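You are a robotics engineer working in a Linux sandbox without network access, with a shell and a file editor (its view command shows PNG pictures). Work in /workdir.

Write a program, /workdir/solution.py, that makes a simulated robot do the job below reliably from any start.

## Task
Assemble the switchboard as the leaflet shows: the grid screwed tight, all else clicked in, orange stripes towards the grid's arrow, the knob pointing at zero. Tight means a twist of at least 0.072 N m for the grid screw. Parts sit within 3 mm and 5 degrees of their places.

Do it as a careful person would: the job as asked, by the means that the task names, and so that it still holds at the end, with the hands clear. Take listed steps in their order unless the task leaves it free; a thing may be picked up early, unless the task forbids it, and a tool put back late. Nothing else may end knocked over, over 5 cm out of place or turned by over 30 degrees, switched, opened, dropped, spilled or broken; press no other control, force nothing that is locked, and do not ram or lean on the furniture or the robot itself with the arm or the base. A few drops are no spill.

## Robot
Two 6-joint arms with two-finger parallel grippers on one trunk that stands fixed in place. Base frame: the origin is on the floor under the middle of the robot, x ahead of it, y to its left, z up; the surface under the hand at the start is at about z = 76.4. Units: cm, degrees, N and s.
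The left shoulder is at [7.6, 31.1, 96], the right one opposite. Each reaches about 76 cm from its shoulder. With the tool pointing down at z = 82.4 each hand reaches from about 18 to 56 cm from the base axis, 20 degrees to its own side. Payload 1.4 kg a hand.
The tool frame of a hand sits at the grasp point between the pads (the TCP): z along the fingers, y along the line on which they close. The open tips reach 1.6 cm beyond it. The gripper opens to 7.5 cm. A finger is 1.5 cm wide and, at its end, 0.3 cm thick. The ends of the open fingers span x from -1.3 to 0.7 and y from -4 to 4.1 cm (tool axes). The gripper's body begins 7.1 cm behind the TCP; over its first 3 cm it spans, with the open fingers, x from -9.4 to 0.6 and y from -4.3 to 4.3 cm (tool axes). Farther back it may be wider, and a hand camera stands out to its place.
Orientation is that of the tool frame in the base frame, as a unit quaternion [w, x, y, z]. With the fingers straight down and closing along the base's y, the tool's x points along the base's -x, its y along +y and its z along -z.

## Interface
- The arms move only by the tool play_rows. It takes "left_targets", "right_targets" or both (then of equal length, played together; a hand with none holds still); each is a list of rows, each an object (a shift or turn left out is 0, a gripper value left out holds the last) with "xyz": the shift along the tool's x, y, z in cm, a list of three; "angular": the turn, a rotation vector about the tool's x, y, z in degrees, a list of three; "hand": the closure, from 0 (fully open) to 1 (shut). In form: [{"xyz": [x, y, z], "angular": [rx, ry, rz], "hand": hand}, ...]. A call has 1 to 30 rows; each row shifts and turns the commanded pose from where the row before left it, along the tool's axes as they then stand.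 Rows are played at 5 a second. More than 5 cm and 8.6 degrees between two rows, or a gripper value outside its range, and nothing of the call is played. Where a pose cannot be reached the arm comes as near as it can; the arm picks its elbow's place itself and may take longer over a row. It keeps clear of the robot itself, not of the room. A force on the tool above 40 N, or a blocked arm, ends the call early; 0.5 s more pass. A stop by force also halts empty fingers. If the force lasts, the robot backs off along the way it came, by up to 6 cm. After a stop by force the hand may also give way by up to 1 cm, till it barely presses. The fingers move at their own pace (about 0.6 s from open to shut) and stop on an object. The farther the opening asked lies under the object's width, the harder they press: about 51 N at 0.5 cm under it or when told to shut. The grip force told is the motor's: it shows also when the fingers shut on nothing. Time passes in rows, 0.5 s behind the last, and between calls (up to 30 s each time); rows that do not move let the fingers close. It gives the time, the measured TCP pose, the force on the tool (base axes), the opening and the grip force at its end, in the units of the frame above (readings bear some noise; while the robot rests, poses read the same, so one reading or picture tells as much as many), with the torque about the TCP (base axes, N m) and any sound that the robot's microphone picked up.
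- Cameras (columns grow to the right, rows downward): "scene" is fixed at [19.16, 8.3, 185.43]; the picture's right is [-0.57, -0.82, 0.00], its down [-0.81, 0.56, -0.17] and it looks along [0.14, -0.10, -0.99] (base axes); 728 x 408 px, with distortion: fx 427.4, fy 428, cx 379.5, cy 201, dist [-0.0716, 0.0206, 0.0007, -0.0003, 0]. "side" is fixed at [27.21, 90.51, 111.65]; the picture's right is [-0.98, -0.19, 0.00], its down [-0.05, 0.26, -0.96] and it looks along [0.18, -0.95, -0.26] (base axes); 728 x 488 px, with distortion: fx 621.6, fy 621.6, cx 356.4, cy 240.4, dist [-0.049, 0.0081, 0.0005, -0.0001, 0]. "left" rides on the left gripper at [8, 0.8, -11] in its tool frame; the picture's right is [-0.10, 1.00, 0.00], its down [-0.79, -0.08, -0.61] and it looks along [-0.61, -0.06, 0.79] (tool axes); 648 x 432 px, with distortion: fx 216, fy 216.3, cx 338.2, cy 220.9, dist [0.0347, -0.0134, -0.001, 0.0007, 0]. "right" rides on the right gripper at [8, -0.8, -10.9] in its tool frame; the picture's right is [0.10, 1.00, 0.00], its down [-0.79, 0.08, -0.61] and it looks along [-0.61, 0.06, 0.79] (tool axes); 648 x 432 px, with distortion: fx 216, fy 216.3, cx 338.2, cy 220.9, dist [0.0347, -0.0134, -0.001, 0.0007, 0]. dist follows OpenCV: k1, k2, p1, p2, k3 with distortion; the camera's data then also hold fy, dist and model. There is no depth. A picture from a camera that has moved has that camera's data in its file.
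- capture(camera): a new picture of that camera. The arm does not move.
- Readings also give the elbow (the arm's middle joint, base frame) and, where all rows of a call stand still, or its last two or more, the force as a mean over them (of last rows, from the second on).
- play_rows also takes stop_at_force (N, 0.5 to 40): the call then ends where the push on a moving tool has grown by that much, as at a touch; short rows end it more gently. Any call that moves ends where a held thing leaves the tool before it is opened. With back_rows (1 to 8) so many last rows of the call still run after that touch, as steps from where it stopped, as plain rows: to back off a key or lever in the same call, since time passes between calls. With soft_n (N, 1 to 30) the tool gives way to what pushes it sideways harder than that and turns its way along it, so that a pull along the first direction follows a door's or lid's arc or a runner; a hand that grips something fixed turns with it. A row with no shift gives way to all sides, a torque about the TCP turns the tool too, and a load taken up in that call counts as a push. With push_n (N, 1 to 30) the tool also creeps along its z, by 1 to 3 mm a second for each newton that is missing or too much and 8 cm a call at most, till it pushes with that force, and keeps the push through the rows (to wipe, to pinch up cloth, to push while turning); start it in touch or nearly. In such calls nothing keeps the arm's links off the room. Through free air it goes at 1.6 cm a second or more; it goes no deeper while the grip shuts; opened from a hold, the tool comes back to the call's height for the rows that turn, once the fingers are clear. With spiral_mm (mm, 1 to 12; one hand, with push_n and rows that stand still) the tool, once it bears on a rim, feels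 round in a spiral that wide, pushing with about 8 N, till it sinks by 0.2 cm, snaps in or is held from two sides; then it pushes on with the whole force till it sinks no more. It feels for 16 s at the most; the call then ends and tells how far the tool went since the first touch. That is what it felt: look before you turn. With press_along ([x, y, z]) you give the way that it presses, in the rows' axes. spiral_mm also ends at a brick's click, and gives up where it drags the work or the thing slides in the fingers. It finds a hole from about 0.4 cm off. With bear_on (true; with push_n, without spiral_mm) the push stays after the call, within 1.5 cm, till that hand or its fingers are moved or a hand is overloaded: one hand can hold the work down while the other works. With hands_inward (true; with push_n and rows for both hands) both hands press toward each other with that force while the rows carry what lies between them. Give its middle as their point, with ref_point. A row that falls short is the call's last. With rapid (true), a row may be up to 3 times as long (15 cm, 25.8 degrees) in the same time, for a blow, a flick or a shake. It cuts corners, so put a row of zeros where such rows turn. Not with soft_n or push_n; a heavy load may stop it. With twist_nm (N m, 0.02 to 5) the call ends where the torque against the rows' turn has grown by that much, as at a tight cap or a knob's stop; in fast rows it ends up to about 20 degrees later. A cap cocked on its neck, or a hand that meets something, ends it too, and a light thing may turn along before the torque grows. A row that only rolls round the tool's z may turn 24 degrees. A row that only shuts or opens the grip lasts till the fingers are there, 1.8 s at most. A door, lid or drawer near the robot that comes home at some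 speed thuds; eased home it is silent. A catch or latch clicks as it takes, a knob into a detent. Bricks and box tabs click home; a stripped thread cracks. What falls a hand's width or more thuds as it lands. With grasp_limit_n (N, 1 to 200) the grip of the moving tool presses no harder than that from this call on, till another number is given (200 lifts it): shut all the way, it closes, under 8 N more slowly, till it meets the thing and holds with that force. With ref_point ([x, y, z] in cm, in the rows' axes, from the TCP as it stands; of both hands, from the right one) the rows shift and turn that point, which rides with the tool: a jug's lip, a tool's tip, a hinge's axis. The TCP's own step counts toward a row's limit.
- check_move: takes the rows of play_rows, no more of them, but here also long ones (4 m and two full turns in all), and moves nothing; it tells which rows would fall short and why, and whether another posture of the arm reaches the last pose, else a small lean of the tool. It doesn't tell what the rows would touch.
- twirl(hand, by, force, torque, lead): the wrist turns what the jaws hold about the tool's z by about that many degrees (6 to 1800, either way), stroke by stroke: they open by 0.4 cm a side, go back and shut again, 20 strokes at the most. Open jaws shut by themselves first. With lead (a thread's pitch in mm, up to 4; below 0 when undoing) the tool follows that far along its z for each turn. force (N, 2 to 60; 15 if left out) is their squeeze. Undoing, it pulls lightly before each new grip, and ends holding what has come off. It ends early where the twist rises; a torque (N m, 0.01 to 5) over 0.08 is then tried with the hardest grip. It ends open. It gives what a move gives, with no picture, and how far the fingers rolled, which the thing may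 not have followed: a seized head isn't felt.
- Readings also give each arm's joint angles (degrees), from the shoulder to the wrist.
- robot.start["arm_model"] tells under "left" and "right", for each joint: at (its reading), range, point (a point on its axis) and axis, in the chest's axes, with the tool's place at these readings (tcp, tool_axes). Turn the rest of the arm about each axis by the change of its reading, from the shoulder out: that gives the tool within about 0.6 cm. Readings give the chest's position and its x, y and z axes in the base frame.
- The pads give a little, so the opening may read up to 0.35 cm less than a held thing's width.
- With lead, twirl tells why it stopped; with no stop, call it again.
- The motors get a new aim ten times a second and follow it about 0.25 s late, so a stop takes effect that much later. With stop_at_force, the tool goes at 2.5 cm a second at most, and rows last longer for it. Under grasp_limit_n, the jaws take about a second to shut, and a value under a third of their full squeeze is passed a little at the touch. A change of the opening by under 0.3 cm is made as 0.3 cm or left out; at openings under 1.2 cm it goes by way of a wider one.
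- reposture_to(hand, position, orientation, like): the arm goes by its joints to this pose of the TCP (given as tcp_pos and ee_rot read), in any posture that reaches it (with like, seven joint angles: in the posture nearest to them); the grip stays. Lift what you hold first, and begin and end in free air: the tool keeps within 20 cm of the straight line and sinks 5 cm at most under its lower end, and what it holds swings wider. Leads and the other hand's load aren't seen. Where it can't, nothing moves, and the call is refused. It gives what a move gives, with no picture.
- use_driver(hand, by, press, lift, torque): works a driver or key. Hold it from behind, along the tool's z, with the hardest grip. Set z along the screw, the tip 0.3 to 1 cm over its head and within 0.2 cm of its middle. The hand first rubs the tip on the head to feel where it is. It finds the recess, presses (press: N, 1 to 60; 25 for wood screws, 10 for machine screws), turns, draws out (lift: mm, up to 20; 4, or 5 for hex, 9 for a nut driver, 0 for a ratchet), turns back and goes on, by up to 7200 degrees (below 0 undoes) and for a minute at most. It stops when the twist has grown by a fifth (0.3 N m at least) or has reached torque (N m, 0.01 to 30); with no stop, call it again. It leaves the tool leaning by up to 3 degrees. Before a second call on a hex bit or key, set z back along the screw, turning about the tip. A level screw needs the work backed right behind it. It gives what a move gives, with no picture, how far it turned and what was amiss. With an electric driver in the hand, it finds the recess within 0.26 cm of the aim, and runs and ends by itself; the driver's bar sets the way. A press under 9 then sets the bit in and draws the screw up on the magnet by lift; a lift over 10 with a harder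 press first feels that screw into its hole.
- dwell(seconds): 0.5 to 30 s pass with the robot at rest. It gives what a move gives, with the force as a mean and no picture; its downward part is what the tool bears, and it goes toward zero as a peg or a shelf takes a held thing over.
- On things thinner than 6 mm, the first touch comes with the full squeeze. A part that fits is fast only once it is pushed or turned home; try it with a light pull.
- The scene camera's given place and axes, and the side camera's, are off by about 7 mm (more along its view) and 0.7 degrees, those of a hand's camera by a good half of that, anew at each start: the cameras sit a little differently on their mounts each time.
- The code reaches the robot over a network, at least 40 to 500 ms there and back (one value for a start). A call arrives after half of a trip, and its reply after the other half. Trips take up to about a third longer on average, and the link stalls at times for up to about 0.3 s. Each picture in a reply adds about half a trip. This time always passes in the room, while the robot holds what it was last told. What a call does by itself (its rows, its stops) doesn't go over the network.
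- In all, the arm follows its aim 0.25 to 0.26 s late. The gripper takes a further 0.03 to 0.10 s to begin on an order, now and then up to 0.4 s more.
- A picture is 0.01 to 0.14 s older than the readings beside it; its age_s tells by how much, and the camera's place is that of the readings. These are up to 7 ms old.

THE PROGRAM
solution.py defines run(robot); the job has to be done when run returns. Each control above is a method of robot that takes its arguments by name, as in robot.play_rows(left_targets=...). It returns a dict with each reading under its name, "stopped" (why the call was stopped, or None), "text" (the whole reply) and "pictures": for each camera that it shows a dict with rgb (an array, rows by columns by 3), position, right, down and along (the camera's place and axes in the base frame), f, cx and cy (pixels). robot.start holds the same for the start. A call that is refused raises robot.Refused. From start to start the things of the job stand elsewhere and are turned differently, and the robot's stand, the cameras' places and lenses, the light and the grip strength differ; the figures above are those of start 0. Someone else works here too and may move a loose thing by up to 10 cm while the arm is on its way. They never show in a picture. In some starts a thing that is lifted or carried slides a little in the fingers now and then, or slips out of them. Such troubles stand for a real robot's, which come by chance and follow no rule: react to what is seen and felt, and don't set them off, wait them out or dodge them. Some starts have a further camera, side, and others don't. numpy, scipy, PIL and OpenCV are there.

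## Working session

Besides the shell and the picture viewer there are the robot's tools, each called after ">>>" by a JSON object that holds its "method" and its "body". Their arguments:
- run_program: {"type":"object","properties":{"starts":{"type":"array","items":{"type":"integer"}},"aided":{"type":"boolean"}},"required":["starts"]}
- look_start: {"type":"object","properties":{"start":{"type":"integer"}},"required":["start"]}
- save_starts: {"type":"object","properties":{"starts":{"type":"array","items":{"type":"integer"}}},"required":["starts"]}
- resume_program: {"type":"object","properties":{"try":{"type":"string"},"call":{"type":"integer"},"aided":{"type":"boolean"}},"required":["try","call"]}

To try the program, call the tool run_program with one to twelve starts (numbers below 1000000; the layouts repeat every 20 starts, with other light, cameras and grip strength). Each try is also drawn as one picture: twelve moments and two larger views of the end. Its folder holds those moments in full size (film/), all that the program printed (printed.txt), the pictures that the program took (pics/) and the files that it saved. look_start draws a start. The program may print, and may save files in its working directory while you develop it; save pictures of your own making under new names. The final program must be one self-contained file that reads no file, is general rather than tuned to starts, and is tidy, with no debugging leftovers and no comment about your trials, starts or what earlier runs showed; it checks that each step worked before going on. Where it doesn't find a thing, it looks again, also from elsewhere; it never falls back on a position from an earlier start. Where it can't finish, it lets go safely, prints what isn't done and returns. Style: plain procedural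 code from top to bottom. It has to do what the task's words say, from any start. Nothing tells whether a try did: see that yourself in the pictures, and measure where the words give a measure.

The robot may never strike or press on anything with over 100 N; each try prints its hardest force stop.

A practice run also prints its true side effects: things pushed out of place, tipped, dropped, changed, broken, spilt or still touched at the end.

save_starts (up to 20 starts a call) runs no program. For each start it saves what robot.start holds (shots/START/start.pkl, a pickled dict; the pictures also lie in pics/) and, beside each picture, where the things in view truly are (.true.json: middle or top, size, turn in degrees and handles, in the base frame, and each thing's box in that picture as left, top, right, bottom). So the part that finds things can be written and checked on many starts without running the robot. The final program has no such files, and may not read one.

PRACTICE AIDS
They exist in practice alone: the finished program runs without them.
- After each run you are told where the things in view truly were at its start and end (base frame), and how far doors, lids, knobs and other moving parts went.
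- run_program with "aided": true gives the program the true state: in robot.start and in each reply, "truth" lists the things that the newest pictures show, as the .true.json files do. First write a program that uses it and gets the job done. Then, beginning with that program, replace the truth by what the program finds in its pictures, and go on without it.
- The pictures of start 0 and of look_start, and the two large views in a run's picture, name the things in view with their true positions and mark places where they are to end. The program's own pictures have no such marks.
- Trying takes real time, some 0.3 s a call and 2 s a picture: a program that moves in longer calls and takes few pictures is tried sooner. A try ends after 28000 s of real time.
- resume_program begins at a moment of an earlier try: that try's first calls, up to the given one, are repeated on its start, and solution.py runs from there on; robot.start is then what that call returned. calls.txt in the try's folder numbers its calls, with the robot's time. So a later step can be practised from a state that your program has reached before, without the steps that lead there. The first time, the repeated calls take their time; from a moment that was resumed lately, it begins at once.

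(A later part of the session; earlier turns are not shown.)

```bash
cd /workdir; cat src/j_plan.py src/f_moves.py src/l_run.py
```

```text
# ---------------------------------------------------------------- choosing how to take a part and where to put it

# The turns that make the fingers close along a part's x, y or z.
ALONG_X, ALONG_Y, ALONG_Z, AGAINST_Z = (0, 0, 90), (0, 0, 0), (90, 0, 0), (-90, 0, 0)

# A pinch: that turn, the point between the pads, the width there, a cost, and whether the part can go home held so.
PINCHES = dict(
    grid=[(ALONG_X, (0, y, 1.0), 1.3, abs(y) / 7, True) for y in (-3.5, 0, 3.5)]
    + [(ALONG_Y, (x, 0, 0.26), 2.8, 1.5, True) for x in (-3.7, 3.7)],
    plate=[(ALONG_X, (0, y, 2.27), 1.4, abs(y) / 7, True) for y in (-4, 0, 4)]
    + [(ALONG_Y, (x, y, 1.4), 3.2, 2, False) for x in (-4, 4) for y in (-8.15, 8.15)],
    knob=[(ALONG_Y, (0, 0, 0.85), 2.7, 0, True)],
    screw=[(ALONG_Y, (0, 0, 1.5), 0.8, 0, True), (ALONG_Y, (0, 0, 0.45), 0.35, 1, False)],
    **{kind: [(ALONG_X, (0, 0, 2.05), 4.6, 0, True), (ALONG_Y, (0, 0, 2.05), 2 * SHAPES[kind].high[1], 0.7, False)]
       + [(way, (0, 0, 1.55), 3.1, 1.2, False) for way in (ALONG_Z, AGAINST_Z) if kind in ("fuse", "indicator")]
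       for kind in sum(LOOKALIKES, ())})

# Where on the pads that point may lie (the tool's x and z), and a cost.
CONTACTS = ((0.1, 1.08, 0), (-0.3, 1.08, 0.05), (0.15, 1.35, 0.2), (0.4, 1.22, 0.15), (-0.6, 0.98, 0.15),
            (0.33, 1.42, 0.4), (0.52, 1.42, 0.5), (-0.33, 1.4, 0.5))
ROUND, EITHER_WAY = ("screw", "knob"), ("screw", "fuse", "indicator")
STAGING_COST, BENCH = 2.5, np.array([40.0, 0.0, 0.0])


def screw_lean(tool):
    """The corner of a leaning fingertip may meet the grid before the screw meets its thread. Returns the turn by
    which the screw had better go in aslant, and a cost."""
    leans = poses(np.zeros(3), turns(1, np.arange(-8, 9, 2)))
    corners = (leans @ tool)[:, 2] @ np.array([(-0.85, 0, 1.62, 1), (0.7, 0, 1.62, 1)]).T
    costs = 13 * np.maximum(0.92 - corners.min(1), 0) + 0.06 * np.abs(np.arange(-8, 9, 2))
    return leans[costs.argmin()], costs.min()


@functools.lru_cache(None)
def grips_of(kind):
    """All tool poses in a part's frame, but for turns that leave the part's shape as it is."""
    grips, body = [], Record(shape=SHAPES[kind], pose=np.eye(4))
    for way, centre, width, cost, final in PINCHES[kind]:
        pitch, contact = lattice(range(-180, 180, 4 if kind == "screw" else 6), range(len(CONTACTS))).T
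        x, z, more = np.array(CONTACTS)[contact.astype(int)].T
        tools = pose(centre, turn(way)) @ pointing((0, 0, 0), 0, pitch) @ poses(-np.c_[x, 0 * x, z], np.eye(3))
        free = clearance(world.hands[0], tools, width + 0.5, [body]) > 0.07
        for k, tool in enumerate(tools):
            lean, homing = screw_lean(tool) if kind == "screw" else (np.eye(4), 0)
            grips.append(Record(tool=tool, centre=np.array(centre, float), way=way, width=width, lean=lean,
                                cost=cost + more[k] if free[k] else np.inf,
                                homing=homing if final and free[k] and abs(pitch[k]) < 55 else np.inf))
    return grips


def ease(hand, tools, floor, height_at, least_room=3):
    """A cost for each tool pose; it is infinite where the arm cannot get there or the hand plainly meets something."""
    points, berth = hand_points(hand, 1.5)
    outer, bulk = ConvexHull(points).vertices, np.vstack([PALM_POINTS[::3], carry(hand.mount, CAMERA_POINTS)])
    cost, some = np.full(tools.shape[:-2], np.inf), tools[..., 2, 2] < -0.5
    lowest = (tools[some][:, 2] @ np.c_[points[outer], np.ones(len(outer))].T - berth[outer]).min(1)
    some[some] = lowest > np.broadcast_to(floor, cost.shape)[some]
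    tools = tools[some]
    room, tilt = joint_room(joints_for(hand, tools)), np.degrees(np.arccos(np.clip(-tools[:, 2, 2], -1, 1)))
    placed = bulk @ np.swapaxes(tools[:, :3, :3], 1, 2) + tools[:, None, :3, 3]
    fits = (room > least_room) & (placed[..., 2] > height_at(placed) + 0.6).all(1)
    cost[some] = np.where(fits, 6 / (np.abs(room) + 3) + 0.35 * (tilt / 45) ** 2, np.inf)
    return cost


def seat_costs(hand, part, tools, grips, height_at):
    """For each turn of the part and each grip: the cost of putting it home. A steep tool and camera are best,
    and for pressing a wrist that stands over the part."""
    cost = ease(hand, tools, BOARD_Z + 2, height_at, 4) + [grip.homing for grip in grips]
    sight = -tools[..., 2, :3] @ unit((0, 0, 1.2) - hand.mount[:3, 3])
    tilt, slant = (np.degrees(np.arccos(np.clip(cosine, -1, 1))) for cosine in (-tools[..., 2, 2], sight))
    cost += (np.maximum(tilt - 20, 0) / 16) ** 2 + 0.6 * (slant / 45) ** 2
    levers = wrist_levers(joints_for(hand, tools[np.isfinite(cost)])) * (0, 0, 0, 1, 1.3, 1) * (part.kind != "screw")
    cost[np.isfinite(cost)] += np.clip((norm(levers, axis=1) - 3.5) / 2.5, 0, 2.2) ** 2
    widths = np.broadcast_to([grip.width for grip in grips], cost.shape)
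    for width in np.unique(widths[np.isfinite(cost)]):
        for opening in (width - 0.2, loose_opening(width)):
            some = np.isfinite(cost) & (widths == width)
            if some.any():
                cost[some] += np.where(clearance(hand, tools[some], opening, obstacles(part)) > 0.03, 0, np.inf)
    return cost


def loose_opening(width):
    return max(width + 0.55, 2.2)


def free_places(part, seat, height_at):
    """A few level places with room round them, handy for both arms, where the part can be set down: x, y, z, cost."""
    half, ways = part.shape.high[:2], circle(0, 0, 1, 32)
    extent = 1 / np.abs(ways @ seat[:2, :2] / half).max(1) if part.shape.radius > 6 else np.full(32, norm(half))
    places = lattice(np.arange(20 + extent[0], 58, 1.5), np.arange(-42, 43, 1.5))
    level, margins = height_at(places), np.arange(-extent.max(), 12, 0.7)
    rings = np.maximum(extent + margins[:, None], 0)[..., None] * ways
    rises = height_at(places[:, None, None] + rings) - level[:, None, None]
    uneven, crowded = (np.abs(rises) > 0.1).mean(2), (rises > 1.2).mean(2)
    cost = (6 * uneven[:, margins < 3.5].mean(1) + 4 * crowded.mean(1) + 0.8 * (level < BOARD_Z - 0.1)
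            + norm(places - seat[:2, 3], axis=1) / 40 + (np.maximum(norm(places - (6, 0), axis=1) - 30, 0) / 25) ** 2
            + (places[:, 1] / 35) ** 2 + np.maximum(28 - places[:, 0], 0) / 4
            + 3 * (norm(places - middle_of(part)[:2], axis=1) < 5) * (part.kind == "screw"))
    cost[uneven[:, margins < 1.3].any(1) | (level > BOARD_Z + 0.1)] = np.inf
    chosen = []
    while len(chosen) < 8 and np.isfinite(cost.min()):
        chosen.append(np.r_[places[cost.argmin()], level[cost.argmin()], cost.min()])
        cost[norm(places - chosen[-1][:2], axis=1) < 8] = np.inf
    return np.reshape(chosen, (-1, 4))


def stages_of(part, seat, places, way):
    """Ways to set the part down when it is pinched this way: the poses in which it is let go, slightly tipped
    perhaps, and those in which it comes to rest. A large part stays square to its seat."""
    shape = part.shape
    rests = (78, -78) if part.kind == "screw" else (0,) if shape.radius > 6 else (0, 90, -90, 180)
    tips = (0, 20, -20, 42, -42) if part.kind == "screw" else (0,) if shape.radius > 6 else (0, 8, -8, 16, -16)
    headings = yaw_of(seat) + way[2] + np.arange(0, 360, 180 if shape.radius > 6 else 24)
    place, heading, rest = lattice(range(len(places)), headings, rests).T
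    place = places[place.astype(int)]

    def frames(angles):
        axes = turns(2, heading) @ turns(1, angles) @ turn(way).T
        lowest = (axes[:, 2] @ (shape.corners - shape.middle).T).min(1)
        return poses(place[:, :3] - np.outer(lowest, UP) - axes @ shape.middle, axes)

    return Record(rest=frames(rest), release=np.array([frames(rest + tip * np.sign(rest + 0.1)) for tip in tips]),
                  floor=place[:, 2], cost=0.4 * place[:, 3] + np.abs(tips)[:, None] / max(max(tips), 1))


def onward_costs(stages, grips, seats, seat, height_at):
    """For each turn of the part: what it would cost to get it home from each stage, or a guess where it can't be."""
    useful = np.flatnonzero(np.isfinite(seats).any((0, 1)))
    tilt = np.degrees(np.arccos(np.clip(stages.rest[:, 2, 2], -1, 1)))
    best = np.tile(9 + tilt / 22 + norm(stages.rest[:, :2, 3] - seat[:2, 3], axis=1) / 12, (seats.shape[1], 1))
    for (index, hand), half in itertools.product(enumerate(world.hands), (0, 1)) if len(useful) else ():
        tools = stages.rest[:, None] @ (flat(0, 0, 0, 180 * half) @ np.array([grips[g].tool for g in useful]))
        picks = ease(hand, tools, stages.floor[:, None] + 0.03, height_at, 6) + [grips[g].cost for g in useful]
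        turned = np.roll(seats[index], half * seats.shape[1] // 2, axis=0)[:, useful]
        best = np.minimum(best, (picks + turned[:, None]).min(2))
    return best


def way_out(hand, tool, opening, bodies, ways, margin=0.03):
    """The first of the shifts by which the open hand can come to the tool pose and leave it."""
    for way in ways:
        tools = poses(tool[:3, 3] + np.vstack([np.outer((0, 0.15, 0.4, 0.7, 1), way), way + UP]), tool[:3, :3])
        if (joint_room(joints_for(hand, tools[:-1])) > 1).all() and (clearance(hand, tools, opening, bodies) > margin).all():
            return way
    return None


def approach_of(hand, part, tool, width, margin):
    """The opening with which to come to the part, and the shift that leads away from it; None if there is no room."""
    others, back = obstacles(part), -tool[:3, 2]
    sideways, corners = unit(np.cross(tool[:3, 1], UP)), carry(part.pose, part.shape.corners)
    sideways *= np.sign(sideways[0])
    ways = [3.5 * UP, 3.5 * back, 2 * UP + 2 * unit(back * (1, 1, 0)), 4 * sideways + 1.5 * UP, 5.5 * sideways + 0.1 * UP]
    least = min(0.9, gaps(corners, [SHELF]).min() - 0.12)
    ways = [way for way in ways if min(gaps(corners + shift, [SHELF]).min() for shift in (way / 3, way, way + 3 * UP)) > least]
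    if clearance(hand, tool[None], width, others)[0] > margin:
        for opening in np.minimum(width + np.array([1.6, 0.9, 2.6]), FULL_OPENING):
            way = way_out(hand, tool, opening, others + [part], ways, margin)
            if way is not None:
                return opening, way
    return None


def best_stage(plan, part, stages, spin, turned, height_at):
    """Adds to the plan where to set the part down, should it not go home at once; returns the cost from there on."""
    plan.release = None
    if stages is not None:
        tools = stages.release @ inv(plan.hold @ turned)
        costs = STAGING_COST + stages.cost + stages.onward[spin] + ease(plan.hand, tools, stages.floor + 0.03, height_at)
        for at in zip(*np.unravel_index(np.argsort(costs, axis=None)[:6], costs.shape)):
            if costs[at] < np.inf and way_out(plan.hand, tools[at], plan.width + 1.2, obstacles(part), [3.5 * UP]) is not None:
                plan.release, plan.rest = tools[at], stages.rest[at[1]] @ inv(turned)
                plan.floor = stages.floor[at[1]]
                return costs[at]
    return np.inf


def plan_move(part, seat, unease=0.0, haste=0.0, margin=0.03):
    """The best way to move the part: home if that goes well, else to a place where it lies better.

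    Unease adds chance to the costs, so that what has failed is not simply done again, and haste adds to the cost
    of setting the part down. The margin that the hand keeps from other things shrinks where there is no other way."""
    grips, spins = grips_of(part.kind), np.arange(0, 360, 15 if part.kind in ROUND else 180)
    turned = poses(np.zeros(3), turns(2, spins))
    held, leant = np.array([(grip.tool, grip.lean @ grip.tool) for grip in grips]).swapaxes(0, 1)
    heights, wide_heights = relief(obstacles(part), BENCH, 60, 0.6), relief(obstacles(part), BENCH, 60, 1.0, 5)
    seats = np.array([seat_costs(hand, part, (seat @ turned)[:, None] @ leant, grips, heights) for hand in world.hands])
    seat_spin = np.indices(seats.shape)[1]
    if part.kind in EITHER_WAY:
        seat_spin[:], seats[:] = seats.argmin(1)[:, None], seats.min(1)[:, None]
    places = free_places(part, seat, heights)
    stages = {way: stages_of(part, seat, places, way) for way in {grip.way for grip in grips} if len(places)}
    for each in stages.values():
        each.onward = onward_costs(each, grips, seats, seat, wide_heights) + 0.7 * haste
    least = STAGING_COST + min((each.onward.min() + each.cost.min() for each in stages.values()), default=np.inf)

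    # A lying screw that is out of reach for a square pinch is fetched askew; the fingers turn it as they close.
    askew = range(-110, 115, 5) if part.kind == "screw" and abs(part.pose[2, 2]) < 0.96 else (0,)
    random, offers = np.random.default_rng(int(100 * unease)), []
    floor = min(carry(part.pose, part.shape.corners)[:, 2].min(), BOARD_Z) - 0.9 * (part.kind != "screw")
    for (index, hand), skew in itertools.product(enumerate(world.hands), askew):
        pivot = carry(part.pose, grips[0].centre)
        frames = nudged(part.pose, np.r_[0, 0, 0, 0, 0, skew], pivot) @ turned
        level = np.argsort(np.abs(frames[:, 2, 1]))[:2 if skew else None]
        tools = frames[level, None] @ held
        chance = random.random((len(level), len(grips) // len(CONTACTS))).repeat(len(CONTACTS), 1)
        picks = (ease(hand, tools, floor, heights, 1.5) + [np.inf if skew and grip.width < 0.5 else grip.cost for grip in grips]
                 + np.sqrt(abs(skew)) / 2 + 0.2 * hand.parked + 4 * np.abs(tools[..., 2, 1]) + unease * chance)
        direct = seats[index, level] + (np.inf if skew else 0)
        offers += [(picks[s, g] + min(direct[s, g], least), picks[s, g], direct[s, g], index, level[s], g, tools[s, g])
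                   for s, g in np.argwhere(np.isfinite(picks))]
    best = Record(cost=np.inf)
    for bound, pick, direct, index, s, g, tool in sorted(offers, key=lambda offer: offer[0])[:4000]:
        if bound > best.cost - 0.1:
            break
        hand, grip = world.hands[index], grips[g]
        plan = Record(hand=hand, grip=inv(part.pose) @ tool, hold=inv(turned[s] @ grip.tool), width=grip.width,
                      centre=carry(turned[s], grip.centre), spin=turned[seat_spin[index, s, g]] @ grip.lean @ inv(turned[s]))
        staged = best_stage(plan, part, stages.get(grip.way), s, turned[s], wide_heights)
        plan.cost, plan.home = pick + min(direct, staged), direct <= staged
        approach = approach_of(hand, part, tool, grip.width, margin) if plan.cost < best.cost else None
        if approach is not None:
            best, (plan.opening, plan.away) = plan, approach
    if np.isfinite(best.cost):
        return best
    return plan_move(part, seat, unease, haste, margin - 0.1) if margin > -0.15 else None


# ---------------------------------------------------------------- moving the arms

FULL_OPENING = 7.5


def note(reply):
    """Take over the readings of a reply."""
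    world.reply = reply
    world.clicks += any(line.startswith("heard:") and ("snap" in line or "click" in line) for line in reply["text"].split("\n"))
    for hand in world.hands:
        hand.read = pose(reply[hand.name + "_tcp_pos"],
                         Rotation.from_quat(np.roll(reply[hand.name + "_ee_rot"], -1)).as_matrix())
        hand.width = reply[hand.name + "_width"]
        hand.force = np.array(reply.get(hand.name + "_mean force", reply[hand.name + "_ft_force"]), float)
        if hand.last_read is None or np.abs(hand.read - hand.last_read).max() > 0.025:
            hand.last_read = hand.read
            note_joints(hand, arm_joints(inv(hand.shoulder) @ shifted(hand.read, -hand.bias)))
    return reply


def meet_robot(robot):
    world.robot, start = robot, robot.start
    chest = pose(start["chest position"], np.transpose(start["chest axes"]))
    for name in ("left", "right"):
        points = carry(chest, start["arm_model"][name]["point"])
        world.hands.append(Record(name=name, shoulder=flat(*points[0, :2], points[1, 2]), error=ERROR_MEAN.copy(),
                                  slot=new_slot(ERROR_DOUBT), joints=np.zeros(6), last_read=None, aim=None, held=None,
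                                  sightings=[], bias=np.zeros(3), parked=True, calibrated=False))
    note(start)
    for hand in world.hands:
        hand.mount = inv(hand.read) @ make_view(start["pictures"][hand.name]).pose


def mean_pose(frames):
    return nudged(frames[0], np.median([twist_between(frames[0], frame) for frame in frames], axis=0))


def reckoned_mount(hand):
    """The camera's pose on the tool as the motors reckon it, and the constant shift that the tool's reading bears."""
    reads, cameras = np.swapaxes(hand.sightings, 0, 1)
    mount = mean_pose(inv(reads) @ cameras)
    slopes = np.dstack([reads[:, :3, :3], np.tile(np.eye(3), (len(reads), 1, 1))]).reshape(-1, 6)
    misses = (reads - cameras @ inv(mount))[:, :3, 3].ravel()
    shifts = np.linalg.solve(slopes.T @ slopes + np.diag(np.repeat((0, 0.15), 3)), slopes.T @ misses)
    return pose(-shifts[:3]) @ mount, shifts[3:]


def take_view(hand):
    """A picture from the hand's camera. Its place is steadier than the tool's reading, so the joints follow it."""
    view = make_view(world.robot.capture(camera=hand.name)["pictures"][hand.name])
    hand.sightings.append((hand.read, view.pose))
    mount, hand.bias = reckoned_mount(hand)
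    note_joints(hand, arm_joints(inv(hand.shoulder) @ view.pose @ inv(mount)))
    view.hand, view.width, view.pose = hand, hand.width, tool_of(hand) @ mount_of(hand)
    view.robot = robot_bodies(hand)
    return view


def between(start, end, step=4.5, swing=8.0):
    """Poses along the straight way from one pose to another, the first left out."""
    twist = twist_between(start, end)
    count = int(max(1, np.ceil(max(norm(twist[:3]) / step, norm(twist[3:]) / swing))))
    return [nudged(start, twist * (index + 1) / count) for index in range(count)]


def rows_along(frames):
    return [dict(xyz=step[:3, 3].tolist(), angular=turn_vector(step).tolist()) for step in inv(frames[:-1]) @ frames[1:]]


def rows_through(hand, joints):
    """Rows that lead through these postures. A small miss of the last aim is mostly chance, so only a share of it
    is made up for."""
    way = [hand.shoulder @ arm_pose(hand.joints)]
    if hand.aim is not None:
        miss = twist_between(way[0], hand.aim)
        way = [nudged(way[0], miss * np.interp(norm(miss[:3]) + norm(miss[3:]) / 8, (0.2, 0.5), (0.55, 0)))]
    for frame in hand.shoulder @ arm_pose(np.array(joints)):
        way += between(way[-1], frame, 4.9, 8.5)
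    hand.aim = way[-1]
    return rows_along(np.array(way))


def play(hand, rows, **options):
    """Plays rows; tells whether they all ran."""
    aim, hand.aim = hand.aim, None
    for first in range(0, len(rows), 30):
        try:
            reply = note(world.robot.play_rows(**{hand.name + "_targets": rows[first:first + 30]}, **options))
        except world.robot.Refused:
            return False
        if reply["stopped"] or "out of reach" in reply["text"]:
            world.stop = reply["text"]
            return False
    hand.aim = None if "push_n" in options else aim
    return True


def slide(hand, *tools, step=4.5, swing=8.0, **options):
    """Move the tool straight through these true poses, unless that would stretch the arm; tells whether it got there."""
    way = [tool_of(hand)]
    for tool in tools:
        way += between(way[-1], tool, step, swing)
    joints, world.stop = joints_for(hand, way[1:]), ""
    if joint_room(joints[-1]) < min(-2, joint_room(hand.joints) - 0.5):
        return False
    return play(hand, rows_through(hand, joints), **options)


def settle(hand, tool, within=0.07, tries=4):
    """The joints' friction leaves the tool a little off its aim: close the gap. Tells whether nothing was in the way."""
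    for _ in range(tries):
        miss = twist_between(tool_of(hand), tool)
        if norm(miss[:3] * (1, 1, 0.7)) < within and norm(miss[3:]) < 8 * within:
            break
        if not slide(hand, tool) or norm(hand.force) > 22:
            return False
    return True


def closure(opening):
    return float(np.clip(1 - opening / FULL_OPENING, 0, 1))


def set_opening(hand, opening, **options):
    play(hand, [dict(hand=closure(opening))], **options)


def calibrate_camera(hand):
    """Measure how the camera sits on the hand; tells whether enough of the fingers' outline showed."""
    views = []
    for opening in (3.0, 5.0, FULL_OPENING):
        set_opening(hand, opening)
        views.append(take_view(hand))
    hand.mount, world.doubt[hand.slot, hand.slot][MOUNT, MOUNT], share = fit_mount(reckoned_mount(hand)[0], views)
    return share > 0.55


# ---------------------------------------------------------------- the job

def lay_out_seats():
    """Note for each part what it goes into and where, as the leaflet shows, and which side it favours so as to
    miss its neighbour. Returns the parts in the order of the steps."""
    box, grid, plate, knob, regulator = (things_of(kind)[0] for kind in ("box", "grid", "plate", "knob", "regulator"))
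    rockers = sorted(things_of("rocker"), key=lambda part: norm(middle_of(part) - middle_of(box)))
    screws = things_of("screw")
    seats = [(grid, box, (0, 0, 3.1)), (screws[0], grid, (0, 7.8, -0.2)), (screws[1], grid, (0, -7.8, -0.2))]
    seats += [(part, grid, (3.9, y, -0.88)) for part, y in zip(rockers, (5.2, 2.6, 0, -2.6))]
    seats += [(things_of(kind)[0], grid, (x, y, -0.88)) for kind, x, y in (
        ("fuse", -3.9, 0), ("indicator", 3.9, -5.2), ("socket", -3.9, 3.9), ("regulator", -3.9, -3.9))]
    seats += [(knob, regulator, (0, 0, 2.8)), (plate, grid, (0, 0, -0.07))]
    for part, base, place in seats:
        part.base, part.seat, part.favour = base, flat(*place), np.array([0.05 * (part is plate), 0, 0])
        if base is grid and place[0] > 0 and part is not rockers[0]:
            part.favour[1] = -0.05
    return [seat[0] for seat in seats]


def assemble():
    """Does the leaflet's steps in their order. Returns what is left undone, or None."""
    if not get_ready():
        return "anything: the board with the box was not found"
    board, screws = world.things[0], things_of("screw")
    seek([thing for thing in world.things if thing.lost and thing.kind != "screw"])
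    seek(screws, carry(board.pose, (15.5, -7, 0)))
    parts = lay_out_seats()
    for part in parts:
        if not fit_part(part):
            return "the %s and all steps after it" % part.kind
        if part is screws[1] and not all(tighten(screw) for screw in screws):
            return "the tightening of the screws and all steps after it"
    plate = parts[-1]
    return None if plate in look_at(middle_of(plate), 24).seen else "the plate does not show in its place"


def clear_hands():
    """Set down whatever is still held, and take both hands away from the work."""
    for hand in world.hands:
        if hand.held is not None:
            press(hand, 3, 6)
            let_go(hand, min(hand.held_width + 1.2, FULL_OPENING))
        if not hand.parked:
            park(hand)


def run(robot):
    meet_robot(robot)
    try:
        undone = assemble()
    except Exception as error:
        undone = "the step at hand and all after it (%r)" % error
    clear_hands()
    undone = world.undone + [undone] * bool(undone)
    print("Not done: " + "; ".join(undone) if undone else "The switchboard is assembled.")
```

```bash
cd /workdir; cat dev/live.py
```

```text
# development harness: runs src/*.py with logging, saved pictures and saved states
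import os,sys,time,pickle,functools,traceback,glob,copyreg
os.environ.setdefault('OPENBLAS_NUM_THREADS','1')
import env
from env import *
np.set_printoptions(suppress=True,linewidth=200,precision=2)
env.Thing.__module__='env'
L=Record(depth=0,calls=0,pics=0,truth=[],t=0,cpu=time.process_time(),last='')
def out(*a): print(f"{L.t:5.0f} c{L.calls:<4d}"+'  '*L.depth,*a)
class TimeUp(BaseException): pass
L.until=time.time()+3600*float(os.environ.get('HOURS',2.5))
class Spy:
    def __init__(s,r): s.r=r; s.start=r.start; s.Refused=r.Refused
    def __getattr__(s,k):
        f=getattr(s.r,k)
        def g(**kw):
            if time.time()>L.until: raise TimeUp()
            try: o=f(**kw)
            except s.Refused as e: out('REFUSED',str(e)[:200]); raise
            L.calls+=1; L.t=o.get('time',L.t)
            if 'truth' in o: L.truth=o['truth']
            if k=='capture': L.pics+=1; L.pic=o['pictures'][kw['camera']]
            extra=[l for l in o['text'].split('\n') if l and l!='heard: snap' and 'torque grew' not in l and not l.startswith(('time:','left_','right_','chest','left joints','right joints','stops so far'))]
            if extra and k!='capture': out('said:',' | '.join(extra).replace('; the commanded pose is now the measured one','')[:230])
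            return o
        return g
def nm(t): return t.kind if hasattr(t,'kind') else str(t)
def where(t): return f"{t.kind}{middle_of(t).round(1).tolist()} yaw {yaw_of(t.pose):.0f} tilt {angle_between(t.pose[:3,2],UP):.0f}"+(' LOST' if t.lost else '')
def truth_of(t):
    B=[b for b in truth_bodies(L.truth) if b.kind=='box']; T=[x for x in L.truth if NAMES.get(x['name'])==t.kind]
    if not B or not T or world.things[1].lost: return ''
    M=world.things[1].pose@inv(B[0].pose); c=min(T,key=lambda x:norm(carry(M,x['centre'])-middle_of(t)))
    return f" TRUE d{carry(M,c['centre'])-middle_of(t)} yaw {wrap(c['yaw']+90+yaw_of(M)):.0f} tilt {c['tilt']}"
def audit():
    B=[x for x in L.truth if x['name']=='surface box'] or [x for x in L.truth if x['name']=='module grid']
    if not B: return out('AUDIT no box')
    G=flat(*B[0]['centre'][:2],0,B[0]['yaw']+90); r=[]; want=dict(grid=81.1,screw=80.5,rocker=81.2,indicator=81.05,fuse=81.1,socket=80.9,regulator=81.4,knob=83.15,plate=81.8)
    for t in world.things:
        T=[x for x in L.truth if NAMES.get(x['name'])==t.kind]
        if t.kind not in want: continue
        if not T: r.append(t.kind[:3]+'?'); continue
        s=(t.base.seat@t.seat if t.kind=='knob' else t.seat)[:2,3]*(t.kind!='grid'); c=min(T,key=lambda x:norm(carry(inv(G),x['centre'])[:2]-s))
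        d=carry(inv(G),c['centre'])-np.r_[s,want[t.kind]]; y=0 if t.kind=='screw' else wrap(c['yaw']-B[0]['yaw'],180 if t.kind in('fuse','indicator') else 360)
        if t.kind=='screw' and norm(d)>10: r.append('scr?')
        elif norm(d)>.17 or abs(y)>2 or c['tilt']>1: r.append(f"{t.kind} {d} yaw {y} tilt {c['tilt']}")
    out('AUDIT',*r)
def save(name):
    d={k:v for k,v in world.__dict__.items() if k not in('robot','reply','view')}
    pickle.dump(dict(world=d,calls=L.calls,pics=L.pics),open(name+'.state','wb')); out('== state',name)
def wrapf(name,before=None,after=None,nest=True):
    f=getattr(env,name)
    def g(*a,**k):
        if before: before(*a,**k)
        L.depth+=nest
        try: r=f(*a,**k)
        finally: L.depth-=nest
        if after: after(r,*a,**k)
        return r
    setattr(env,name,g)
def dump_view(v):
    ok,jpg=cv2.imencode('.png',np.asarray(L.pic['rgb'])[...,::-1])
    pickle.dump(dict(png=jpg,pic={k:x for k,x in L.pic.items() if k!='rgb'},pose=v.pose,hand=v.hand.name,tool=tool_of(v.hand),width=v.hand.width,joints=[h.joints for h in world.hands],
        things=[(t.kind,t.pose,t.lost) for t in world.things],before=L.before,shares=[(t.kind,t.holder is not None,*x) for t,x in v.shares.items()],truth=L.truth),open(f'p{L.pics:03d}.pk','wb'))
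def b_look(v,ignore=()):
    L.before=pickle.dumps(dict(world={k:x for k,x in world.__dict__.items() if k not in('robot','reply','view','things')},things=[{k:x for k,x in t.__dict__.items() if k in('kind','pose','slot','grip','lost')}|dict(host=t.host and world.things.index(t.host),holder=t.holder and t.holder.name) for t in world.things],ignore=[world.things.index(t) for t in ignore]))
def a_look(r,v,ignore=()):
    dump_view(v)
    out(f'. p{L.pics}',v.hand.name[0],' '.join(f'{t.kind[:3]}:{n}/{s:.1f}' for t,(n,s) in v.shares.items() if t.holder or (n>=30 and s<.45)),*(['MISSED',*map(nm,v.missed)] if v.missed else []),'ALL OFF'*int(v.all_off))
def a_afresh(r,v,g):
    d=twist_between(L.was,g[0].pose,g[0].shape.middle)
    if norm(d[:3])>.15 or norm(d[3:])>1.5: out('afresh',g[0].kind,d,'%d/%.2f'%overall(r.values()))
def a_plan(p,part,*a):
    if p is None: return out('plan NONE')
    out('plan',p.hand.name,'HOME' if p.home else 'stage',f'cost {p.cost:.1f} tilt {angle_between((part.pose@p.grip)[:3,2],-UP):.0f} hold {angle_between(p.hold[:3,2],-UP):.0f} w{p.width:.1f} open {p.opening:.1f} pad',carry(p.hold,p.centre)[[0,2]],'lean %.0f'%angle_between(p.spin[:3,2],UP),'away',p.away,*([] if p.home else ['rest',p.rest[:3,3],round(angle_between(p.rest[:3,2],UP))]))
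def hook():
    wrapf('refine',before=b_look,after=a_look,nest=False); wrapf('fit_afresh',before=lambda v,g:setattr(L,'was',g[0].pose),after=a_afresh,nest=False)
    wrapf('calibrate_camera',after=lambda r,h:out('calibrate',h.name,r),nest=False)
    wrapf('get_ready',after=lambda r:(out('ready',r,where(world.things[0]),where(world.things[1]),*[f'{h.error[:6]} {h.error[6:12]}' for h in world.hands]),save('ready')))
    wrapf('seek',before=lambda t,near=None:out('seek',*map(nm,t)),after=lambda r,t,near=None:(out('seek ->',r),[out('  ',where(x),truth_of(x)) for x in t]))
    wrapf('inspect',after=lambda r,t:out('inspect',r,where(t),truth_of(t)))
    wrapf('plan_move',after=a_plan)
    wrapf('take',before=lambda t,p:setattr(L,'planned',t.pose),after=lambda r,t,p:out('take',r,'w',p.hand.width,'g',world.reply[p.hand.name+'_grip_force'],*(['slip',twist_between(p.hold,t.grip,p.centre),truth_of(t)] if t.holder else ['moved',twist_between(L.planned,t.pose,p.centre),truth_of(t)])))
    wrapf('slide',after=lambda r,h,*a,**k:r or 'twist_nm' in k or out('slide FAILED',h.name,'room %.0f'%joint_room(joints_for(h,a[-1])),'F',h.force.round()),nest=False)
    wrapf('settle',after=lambda r,h,*a,**k:r or out('settle FAILED','F',h.force.round()),nest=False)
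    wrapf('sight',after=lambda r,h,t:r or out('sight FAILED',t.kind,world.view.shares.get(t)),nest=False)
    wrapf('set_down',after=lambda r,t,*a:out('set_down',where(t)))
    wrapf('line_up',after=lambda r,t,p:out('line_up',r,'off',twist_between(seat_of(t)@p.spin,t.pose),truth_of(t)))
    def b_any(h,*a): L.tool=tool_of(h); L.lev=env.wrist_levers(h.joints)[3:].round(); L.c0=L.calls; L.k0=world.clicks
    def moved(h): d=twist_between(L.tool,tool_of(h),(0,0,1.3)); return 'lev %s drift %.2f bend %.1f F %.0f'%(L.lev,norm(d[:2]),norm(d[3:]),h.force[2])+(' h %.2f'%env.height_over_seat(h.held,Record(hand=h)) if h.held else ' dz %.2f'%d[2])
    wrapf('press',before=b_any,after=lambda r,h,f,*a,**k:(h.held or not 0.5<h.width<1.1) and out('press',f,moved(h)),nest=False)
    wrapf('bear_down',before=b_any,after=lambda r,h,c:out('bear','CLICK' if world.clicks>L.k0 else 'no','calls',L.calls-L.c0,moved(h)),nest=False)
    def screw_truth(tag):
        B=[x for x in L.truth if x['name']=='surface box']; T=[x for x in L.truth if x['name']=='grid screw']; s=L.__dict__.get('screw')
        if not B or not T or s is None: return
        G=flat(*B[0]['centre'][:2],0,B[0]['yaw']+90); w=np.r_[s.seat[:2,3],80.5]; c=min(T,key=lambda x:norm(carry(inv(G),x['centre'])-w)); out('ST',tag,carry(inv(G),c['centre'])-w,c['tilt']); s.bad=c['tilt']>8
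    wrapf('lower_in',after=lambda r,s,p:s.kind=='screw' and (setattr(L,'screw',s),screw_truth('pressed')),nest=False)
    wrapf('let_go',after=lambda r,h,o:(screw_truth('risen'),setattr(L,'screw',None)),nest=False)
    wrapf('put_home',after=lambda r,t,p:out('put_home',r,'off',twist_between(seat_of(t),t.pose),truth_of(t)))
    wrapf('refit_screw',after=lambda r,s,*a:out('refit %.2f cov %.0f'%(r.share,r.covered),twist_between(s.pose,r.pose,(0,0,1.4))),nest=False)
    wrapf('fit_part',before=lambda t:(save('%02d%s'%(L.calls,t.kind)),out('FIT',t.kind)),after=lambda r,t:out('FIT',t.kind,'->',r,'cpu %.0f'%time.process_time()))
    wrapf('tighten',before=lambda t:(save('%02dtighten'%L.calls),out('TIGHTEN')),after=lambda r,t:out('TIGHTEN ->',r,where(world.things[1]),truth_of(t)))
    wrapf('turn_stroke',after=lambda r,s,h,*a:(r is not False or a[3] is not env.RUNNING) and out('turned',a[3],r,'total %.0f'%s.turned,*[(x['centre'][2],x['yaw']) for x in L.truth if x['name'] in('surface box','grid screw')]),nest=False)
    wrapf('off_seat',after=lambda r,t:out('off_seat %.2f %.1f'%r,truth_of(t)))
    wrapf('click_in',after=lambda r,t,h:out('click_in',r,truth_of(t)))
    old=env.exact_support; L.es=[]
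    def es(*a): r=old(*a); L.es.append(r[0]); return r
    env.exact_support=es
    wrapf('faces_right',before=lambda *a:L.es.clear(),after=lambda r,t,v:t.kind in VARIANTS and (not r or L.es[0]-max(L.es[1:])<150) and out('faces',r,'%.0f vs %.0f'%(L.es[0],max(L.es[1:]))),nest=False)
    wrapf('assemble',after=lambda r:(out('RESULT',r),hasattr(world.things[2],'seat') and audit()),nest=False)
    wrapf('best_stroke',after=lambda r,p:out('stroke',*([r[1].name,*np.round(r[2:])] if r else ['NONE'])))
    wrapf('feel_tip',after=lambda r,t,p:out('felt',truth_of(t)))
    wrapf('set_opening',after=lambda r,h,o,**k:screw_truth('opened'),nest=False)
    wrapf('play',after=lambda r,h,rows,**k:k.get('grasp_limit_n')==3 and (out('soft',r,h.width,world.reply[h.name+'_grip_force'],h.force),screw_truth('soft')),nest=False)
    wrapf('travel',after=lambda r,h,*a:r or out('travel FAILED',h.name),nest=False)
env.MOST_FAILURES=5
def start(robot,state=None):
    sys.stdout=open('log.txt','w',buffering=1); hook(); spy=Spy(robot); L.truth=robot.start.get('truth',[])
    if state:
        d=pickle.load(open(state,'rb')); world.__dict__.update(d['world']); world.robot=spy; L.calls,L.pics=d['calls'],d['pics']
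        for t in world.things: t.shape=SHAPES[t.kind]; t.duds=[]; t.favour=np.zeros(3)
        for h in world.hands: h.aim=None
        if not hasattr(world.hands[0],'sightings'):
            for h in world.hands: h.sightings=[]
            for f in sorted(glob.glob(os.path.dirname(state)+'/p*.pk'))[:L.pics]:
                p=pickle.load(open(f,'rb')); k=int(p['hand']=='right'); h=pickle.loads(p['before'])['world']['hands'][k]; world.hands[k].sightings.append((h.read,h.read@h.mounts[-1]))
            for h in world.hands:
                m,h.bias=reckoned_mount(h); h.error[17:20]*=0; h.last_read=None
                h.mount=m@inv(mean_pose(h.mounts))@h.mount if 0 else h.mount
        note(robot.start if 'left_tcp_pos' in robot.start else spy.dwell(seconds=.5))
    return spy
def guarded(f,*a):
    try: f(*a)
    except TimeUp: out('TIME UP'); audit()
    except Exception: traceback.print_exc(file=sys.stdout); sys.__stdout__.write('CRASH\n')
    out('END cpu %.0f pics %d'%(time.process_time(),L.pics))
def keep_going():
    f,t=env.fit_part,env.tighten
    def safe(g,p):
        try: g(p)
        except Exception:
            traceback.print_exc(file=sys.stdout); sys.__stdout__.write('CRASH\n')
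            for h in world.hands:
                if h.held: env.let_go(h,3)
        return True
    env.fit_part=lambda p: safe(f,p) and (p.kind!='grid' or p.host is not None); env.tighten=lambda s: s.host is None or safe(t,s)
def full(robot,tight=True):
    spy=start(robot)
    if not tight: env.tighten=lambda s:True
    keep_going(); guarded(env.run,spy)
def rest(robot,state):
    """resume from a '<call><kind>.state' and do all that is left"""
    spy=start(robot,state); keep_going()
    def go():
        S=things_of('screw'); order=[things_of('grid')[0],*S,*sorted(things_of('rocker'),key=lambda p:-p.seat[1,3]),*[things_of(k)[0] for k in('fuse','indicator','socket','regulator','knob','plate')]]
        for p in order:
            if p.host is None: env.fit_part(p)
            if p is S[1] and 'rocker' not in state and ('screw' in state or 'grid' in state or 'tighten' in state): [env.tighten(s) for s in S]
        for h in world.hands: env.park(h)
        env.look_at(middle_of(world.things[1]),24); audit()
    guarded(go)
def peek(s):
    V=[]
    for _ in range(2): V.append(env.look_at(env.mouth_of(s),15,V))
    out('PEEK',L.pics,getattr(s,'bad',None))
def some(robot,kinds):
    """only one part of each of these kinds (a kind may repeat)"""
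    spy=start(robot); keep_going(); f=env.fit_part; kinds=list(kinds); env.tighten=lambda s:(peek(s),True)
    def g(p):
        if p.kind not in kinds: return True
        kinds.remove(p.kind); return f(p)
    env.fit_part=g; guarded(env.run,spy)
START=int(os.getcwd().split('start')[-1]) if 'start' in os.getcwd() else None
```

```bash
cd /workdir; for d in runs/047_*; do echo $d; grep -E "plan .*HOME|ST |press 4" $d/log.txt | grep -A6 -E "w0.8" | cut -c1-150 | grep -E "ST (pressed|risen)|lean" | sed -E 's/ +/ /g; s/cost.*hold/hold/; s/away.*//' | tr '\n' '|' ; echo; done
```

```text
runs/047_start141
 178 c98 plan right HOME hold 24 w0.8 open 2.4 pad [-0.33 1.4 ] lean 0 | 222 c127 ST pressed [0.1 0. 0.5] 0| 226 c130 ST risen [0.1 0. 0.5] 0| 312 c178 plan left HOME hold 32 w0.8 open 2.4 pad [0.33 1.42] lean 8 | 356 c208 ST pressed [-0.1 -0.2 0.5] 10| 360 c211 ST risen [-0.45 -0.91 0.7 ] 2|
runs/047_start143
 185 c97 plan right HOME hold 24 w0.8 open 2.4 pad [0.15 1.35] lean 6 | 226 c126 ST pressed [0.1 0. 0.5] 0| 230 c129 ST risen [0.1 0. 0.5] 0| 350 c190 plan right HOME hold 32 w0.8 open 2.4 pad [0.33 1.42] lean 8 | 392 c217 ST pressed [0. 0.2 0.6] 7| 396 c220 ST risen [-0.07 0.5 0.6 ] 66|
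runs/047_start145
 182 c92 plan right HOME hold 16 w0.8 open 2.4 pad [0.15 1.35] lean 0 | 218 c116 ST pressed [0. 0. 0.5] 0| 223 c119 ST risen [0. 0. 0.5] 0| 229 c123 plan right HOME hold 32 w0.8 open 1.7 pad [0.52 1.42] lean 8 | 275 c150 ST pressed [ 0.05 -0.02 0.5 ] 0| 279 c153 ST risen [ 0.08 -0.05 0.5 ] 0|
runs/047_start146
 194 c117 plan left HOME hold 36 w0.8 open 2.4 pad [0.33 1.42] lean 8 | 231 c141 ST pressed [-0.2 -0.2 0.7] 8| 235 c144 ST risen [0. 0. 0.5] 0|
runs/047_start148
 277 c134 plan right HOME hold 28 w0.8 open 2.4 pad [0.33 1.42] lean 8 | 315 c156 ST pressed [0.1 0. 0.5] 1| 319 c159 ST risen [-0.1 -0. 0.5] 0| 360 c180 plan right HOME hold 40 w0.8 open 2.4 pad [0.33 1.42] lean 8 | 407 c207 ST pressed [ 0.2 -0.2 0.7] 7| 411 c210 ST risen [-0.14 -0.2 0.5 ] 25|
runs/047_start149
 175 c88 plan right HOME hold 36 w0.8 open 2.4 pad [0.15 1.35] lean 0 | 207 c112 ST pressed [0. 0. 0.5] 0| 211 c115 ST risen [0. 0. 0.5] 0| 281 c157 plan right HOME hold 28 w0.8 open 2.4 pad [0.33 1.42] lean 8 | 322 c181 ST pressed [ 0.1 -0. 0.5] 0| 326 c184 ST risen [ 0.1 -0. 0.5] 0|
runs/047_start150
 214 c109 plan left HOME hold 28 w0.8 open 1.7 pad [0.33 1.42] lean 8 | 249 c131 ST pressed [-0.1 0. 0.6] 4| 254 c134 ST risen [0.04 0. 0.5 ] 0| 332 c176 plan right HOME hold 32 w0.8 open 2.4 pad [0.33 1.42] lean 8 | 370 c198 ST pressed [ 0.16 -0.1 0.7 ] 8| 374 c201 ST risen [ 1.66 10.97 -2.5 ] 78|
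runs/047_start151
 227 c107 plan right HOME hold 32 w0.8 open 2.4 pad [0.33 1.42] lean 8 | 271 c131 ST pressed [0. 0. 0.5] 1| 276 c134 ST risen [-0.1 0. 0.5] 0| 281 c138 plan left HOME hold 16 w0.8 open 2.4 pad [0.15 1.35] lean 0 | 336 c164 ST pressed [0. 0. 0.5] 0| 341 c167 ST risen [-0.1 -0. 0.5] 0|
runs/047_start152
 243 c113 plan left HOME hold 28 w0.8 open 2.4 pad [0.33 1.42] lean 8 | 287 c137 ST pressed [-0.1 -0.2 0.5] 9| 292 c140 ST risen [0. 0. 0.5] 0| 302 c145 plan right HOME hold 16 w0.8 open 2.4 pad [0.15 1.35] lean 0 | 351 c172 ST pressed [-0.1 0. 0.5] 0| 356 c175 ST risen [-0.1 0. 0.5] 0|
runs/047_start155
 280 c120 plan right HOME hold 24 w0.8 open 1.7 pad [-0.33 1.4 ] lean 0 | 303 c134 plan right HOME hold 28 w0.8 open 1.7 pad [0.4 1.22] lean 0 | 625 c267 plan right HOME hold 28 w0.8 open 2.4 pad [0.33 1.42] lean 8 | 669 c292 ST pressed [0.1 0.2 0.5] 8| 673 c295 ST risen [0. 0. 0.5] 0|
runs/047_start156

runs/047_start159
 223 c111 plan right HOME hold 32 w0.8 open 2.4 pad [0.33 1.42] lean 8 | 266 c132 ST pressed [0.14 0.1 0.5 ] 8| 270 c135 ST risen [ 22.72 -12.4 -3.3 ] 180| 324 c159 plan left HOME hold 28 w0.8 open 2.4 pad [0.33 1.42] lean 8 | 371 c182 ST pressed [ 0. -0. 0.5] 0| 376 c185 ST risen [ 0.1 -0. 0.5] 0|
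```

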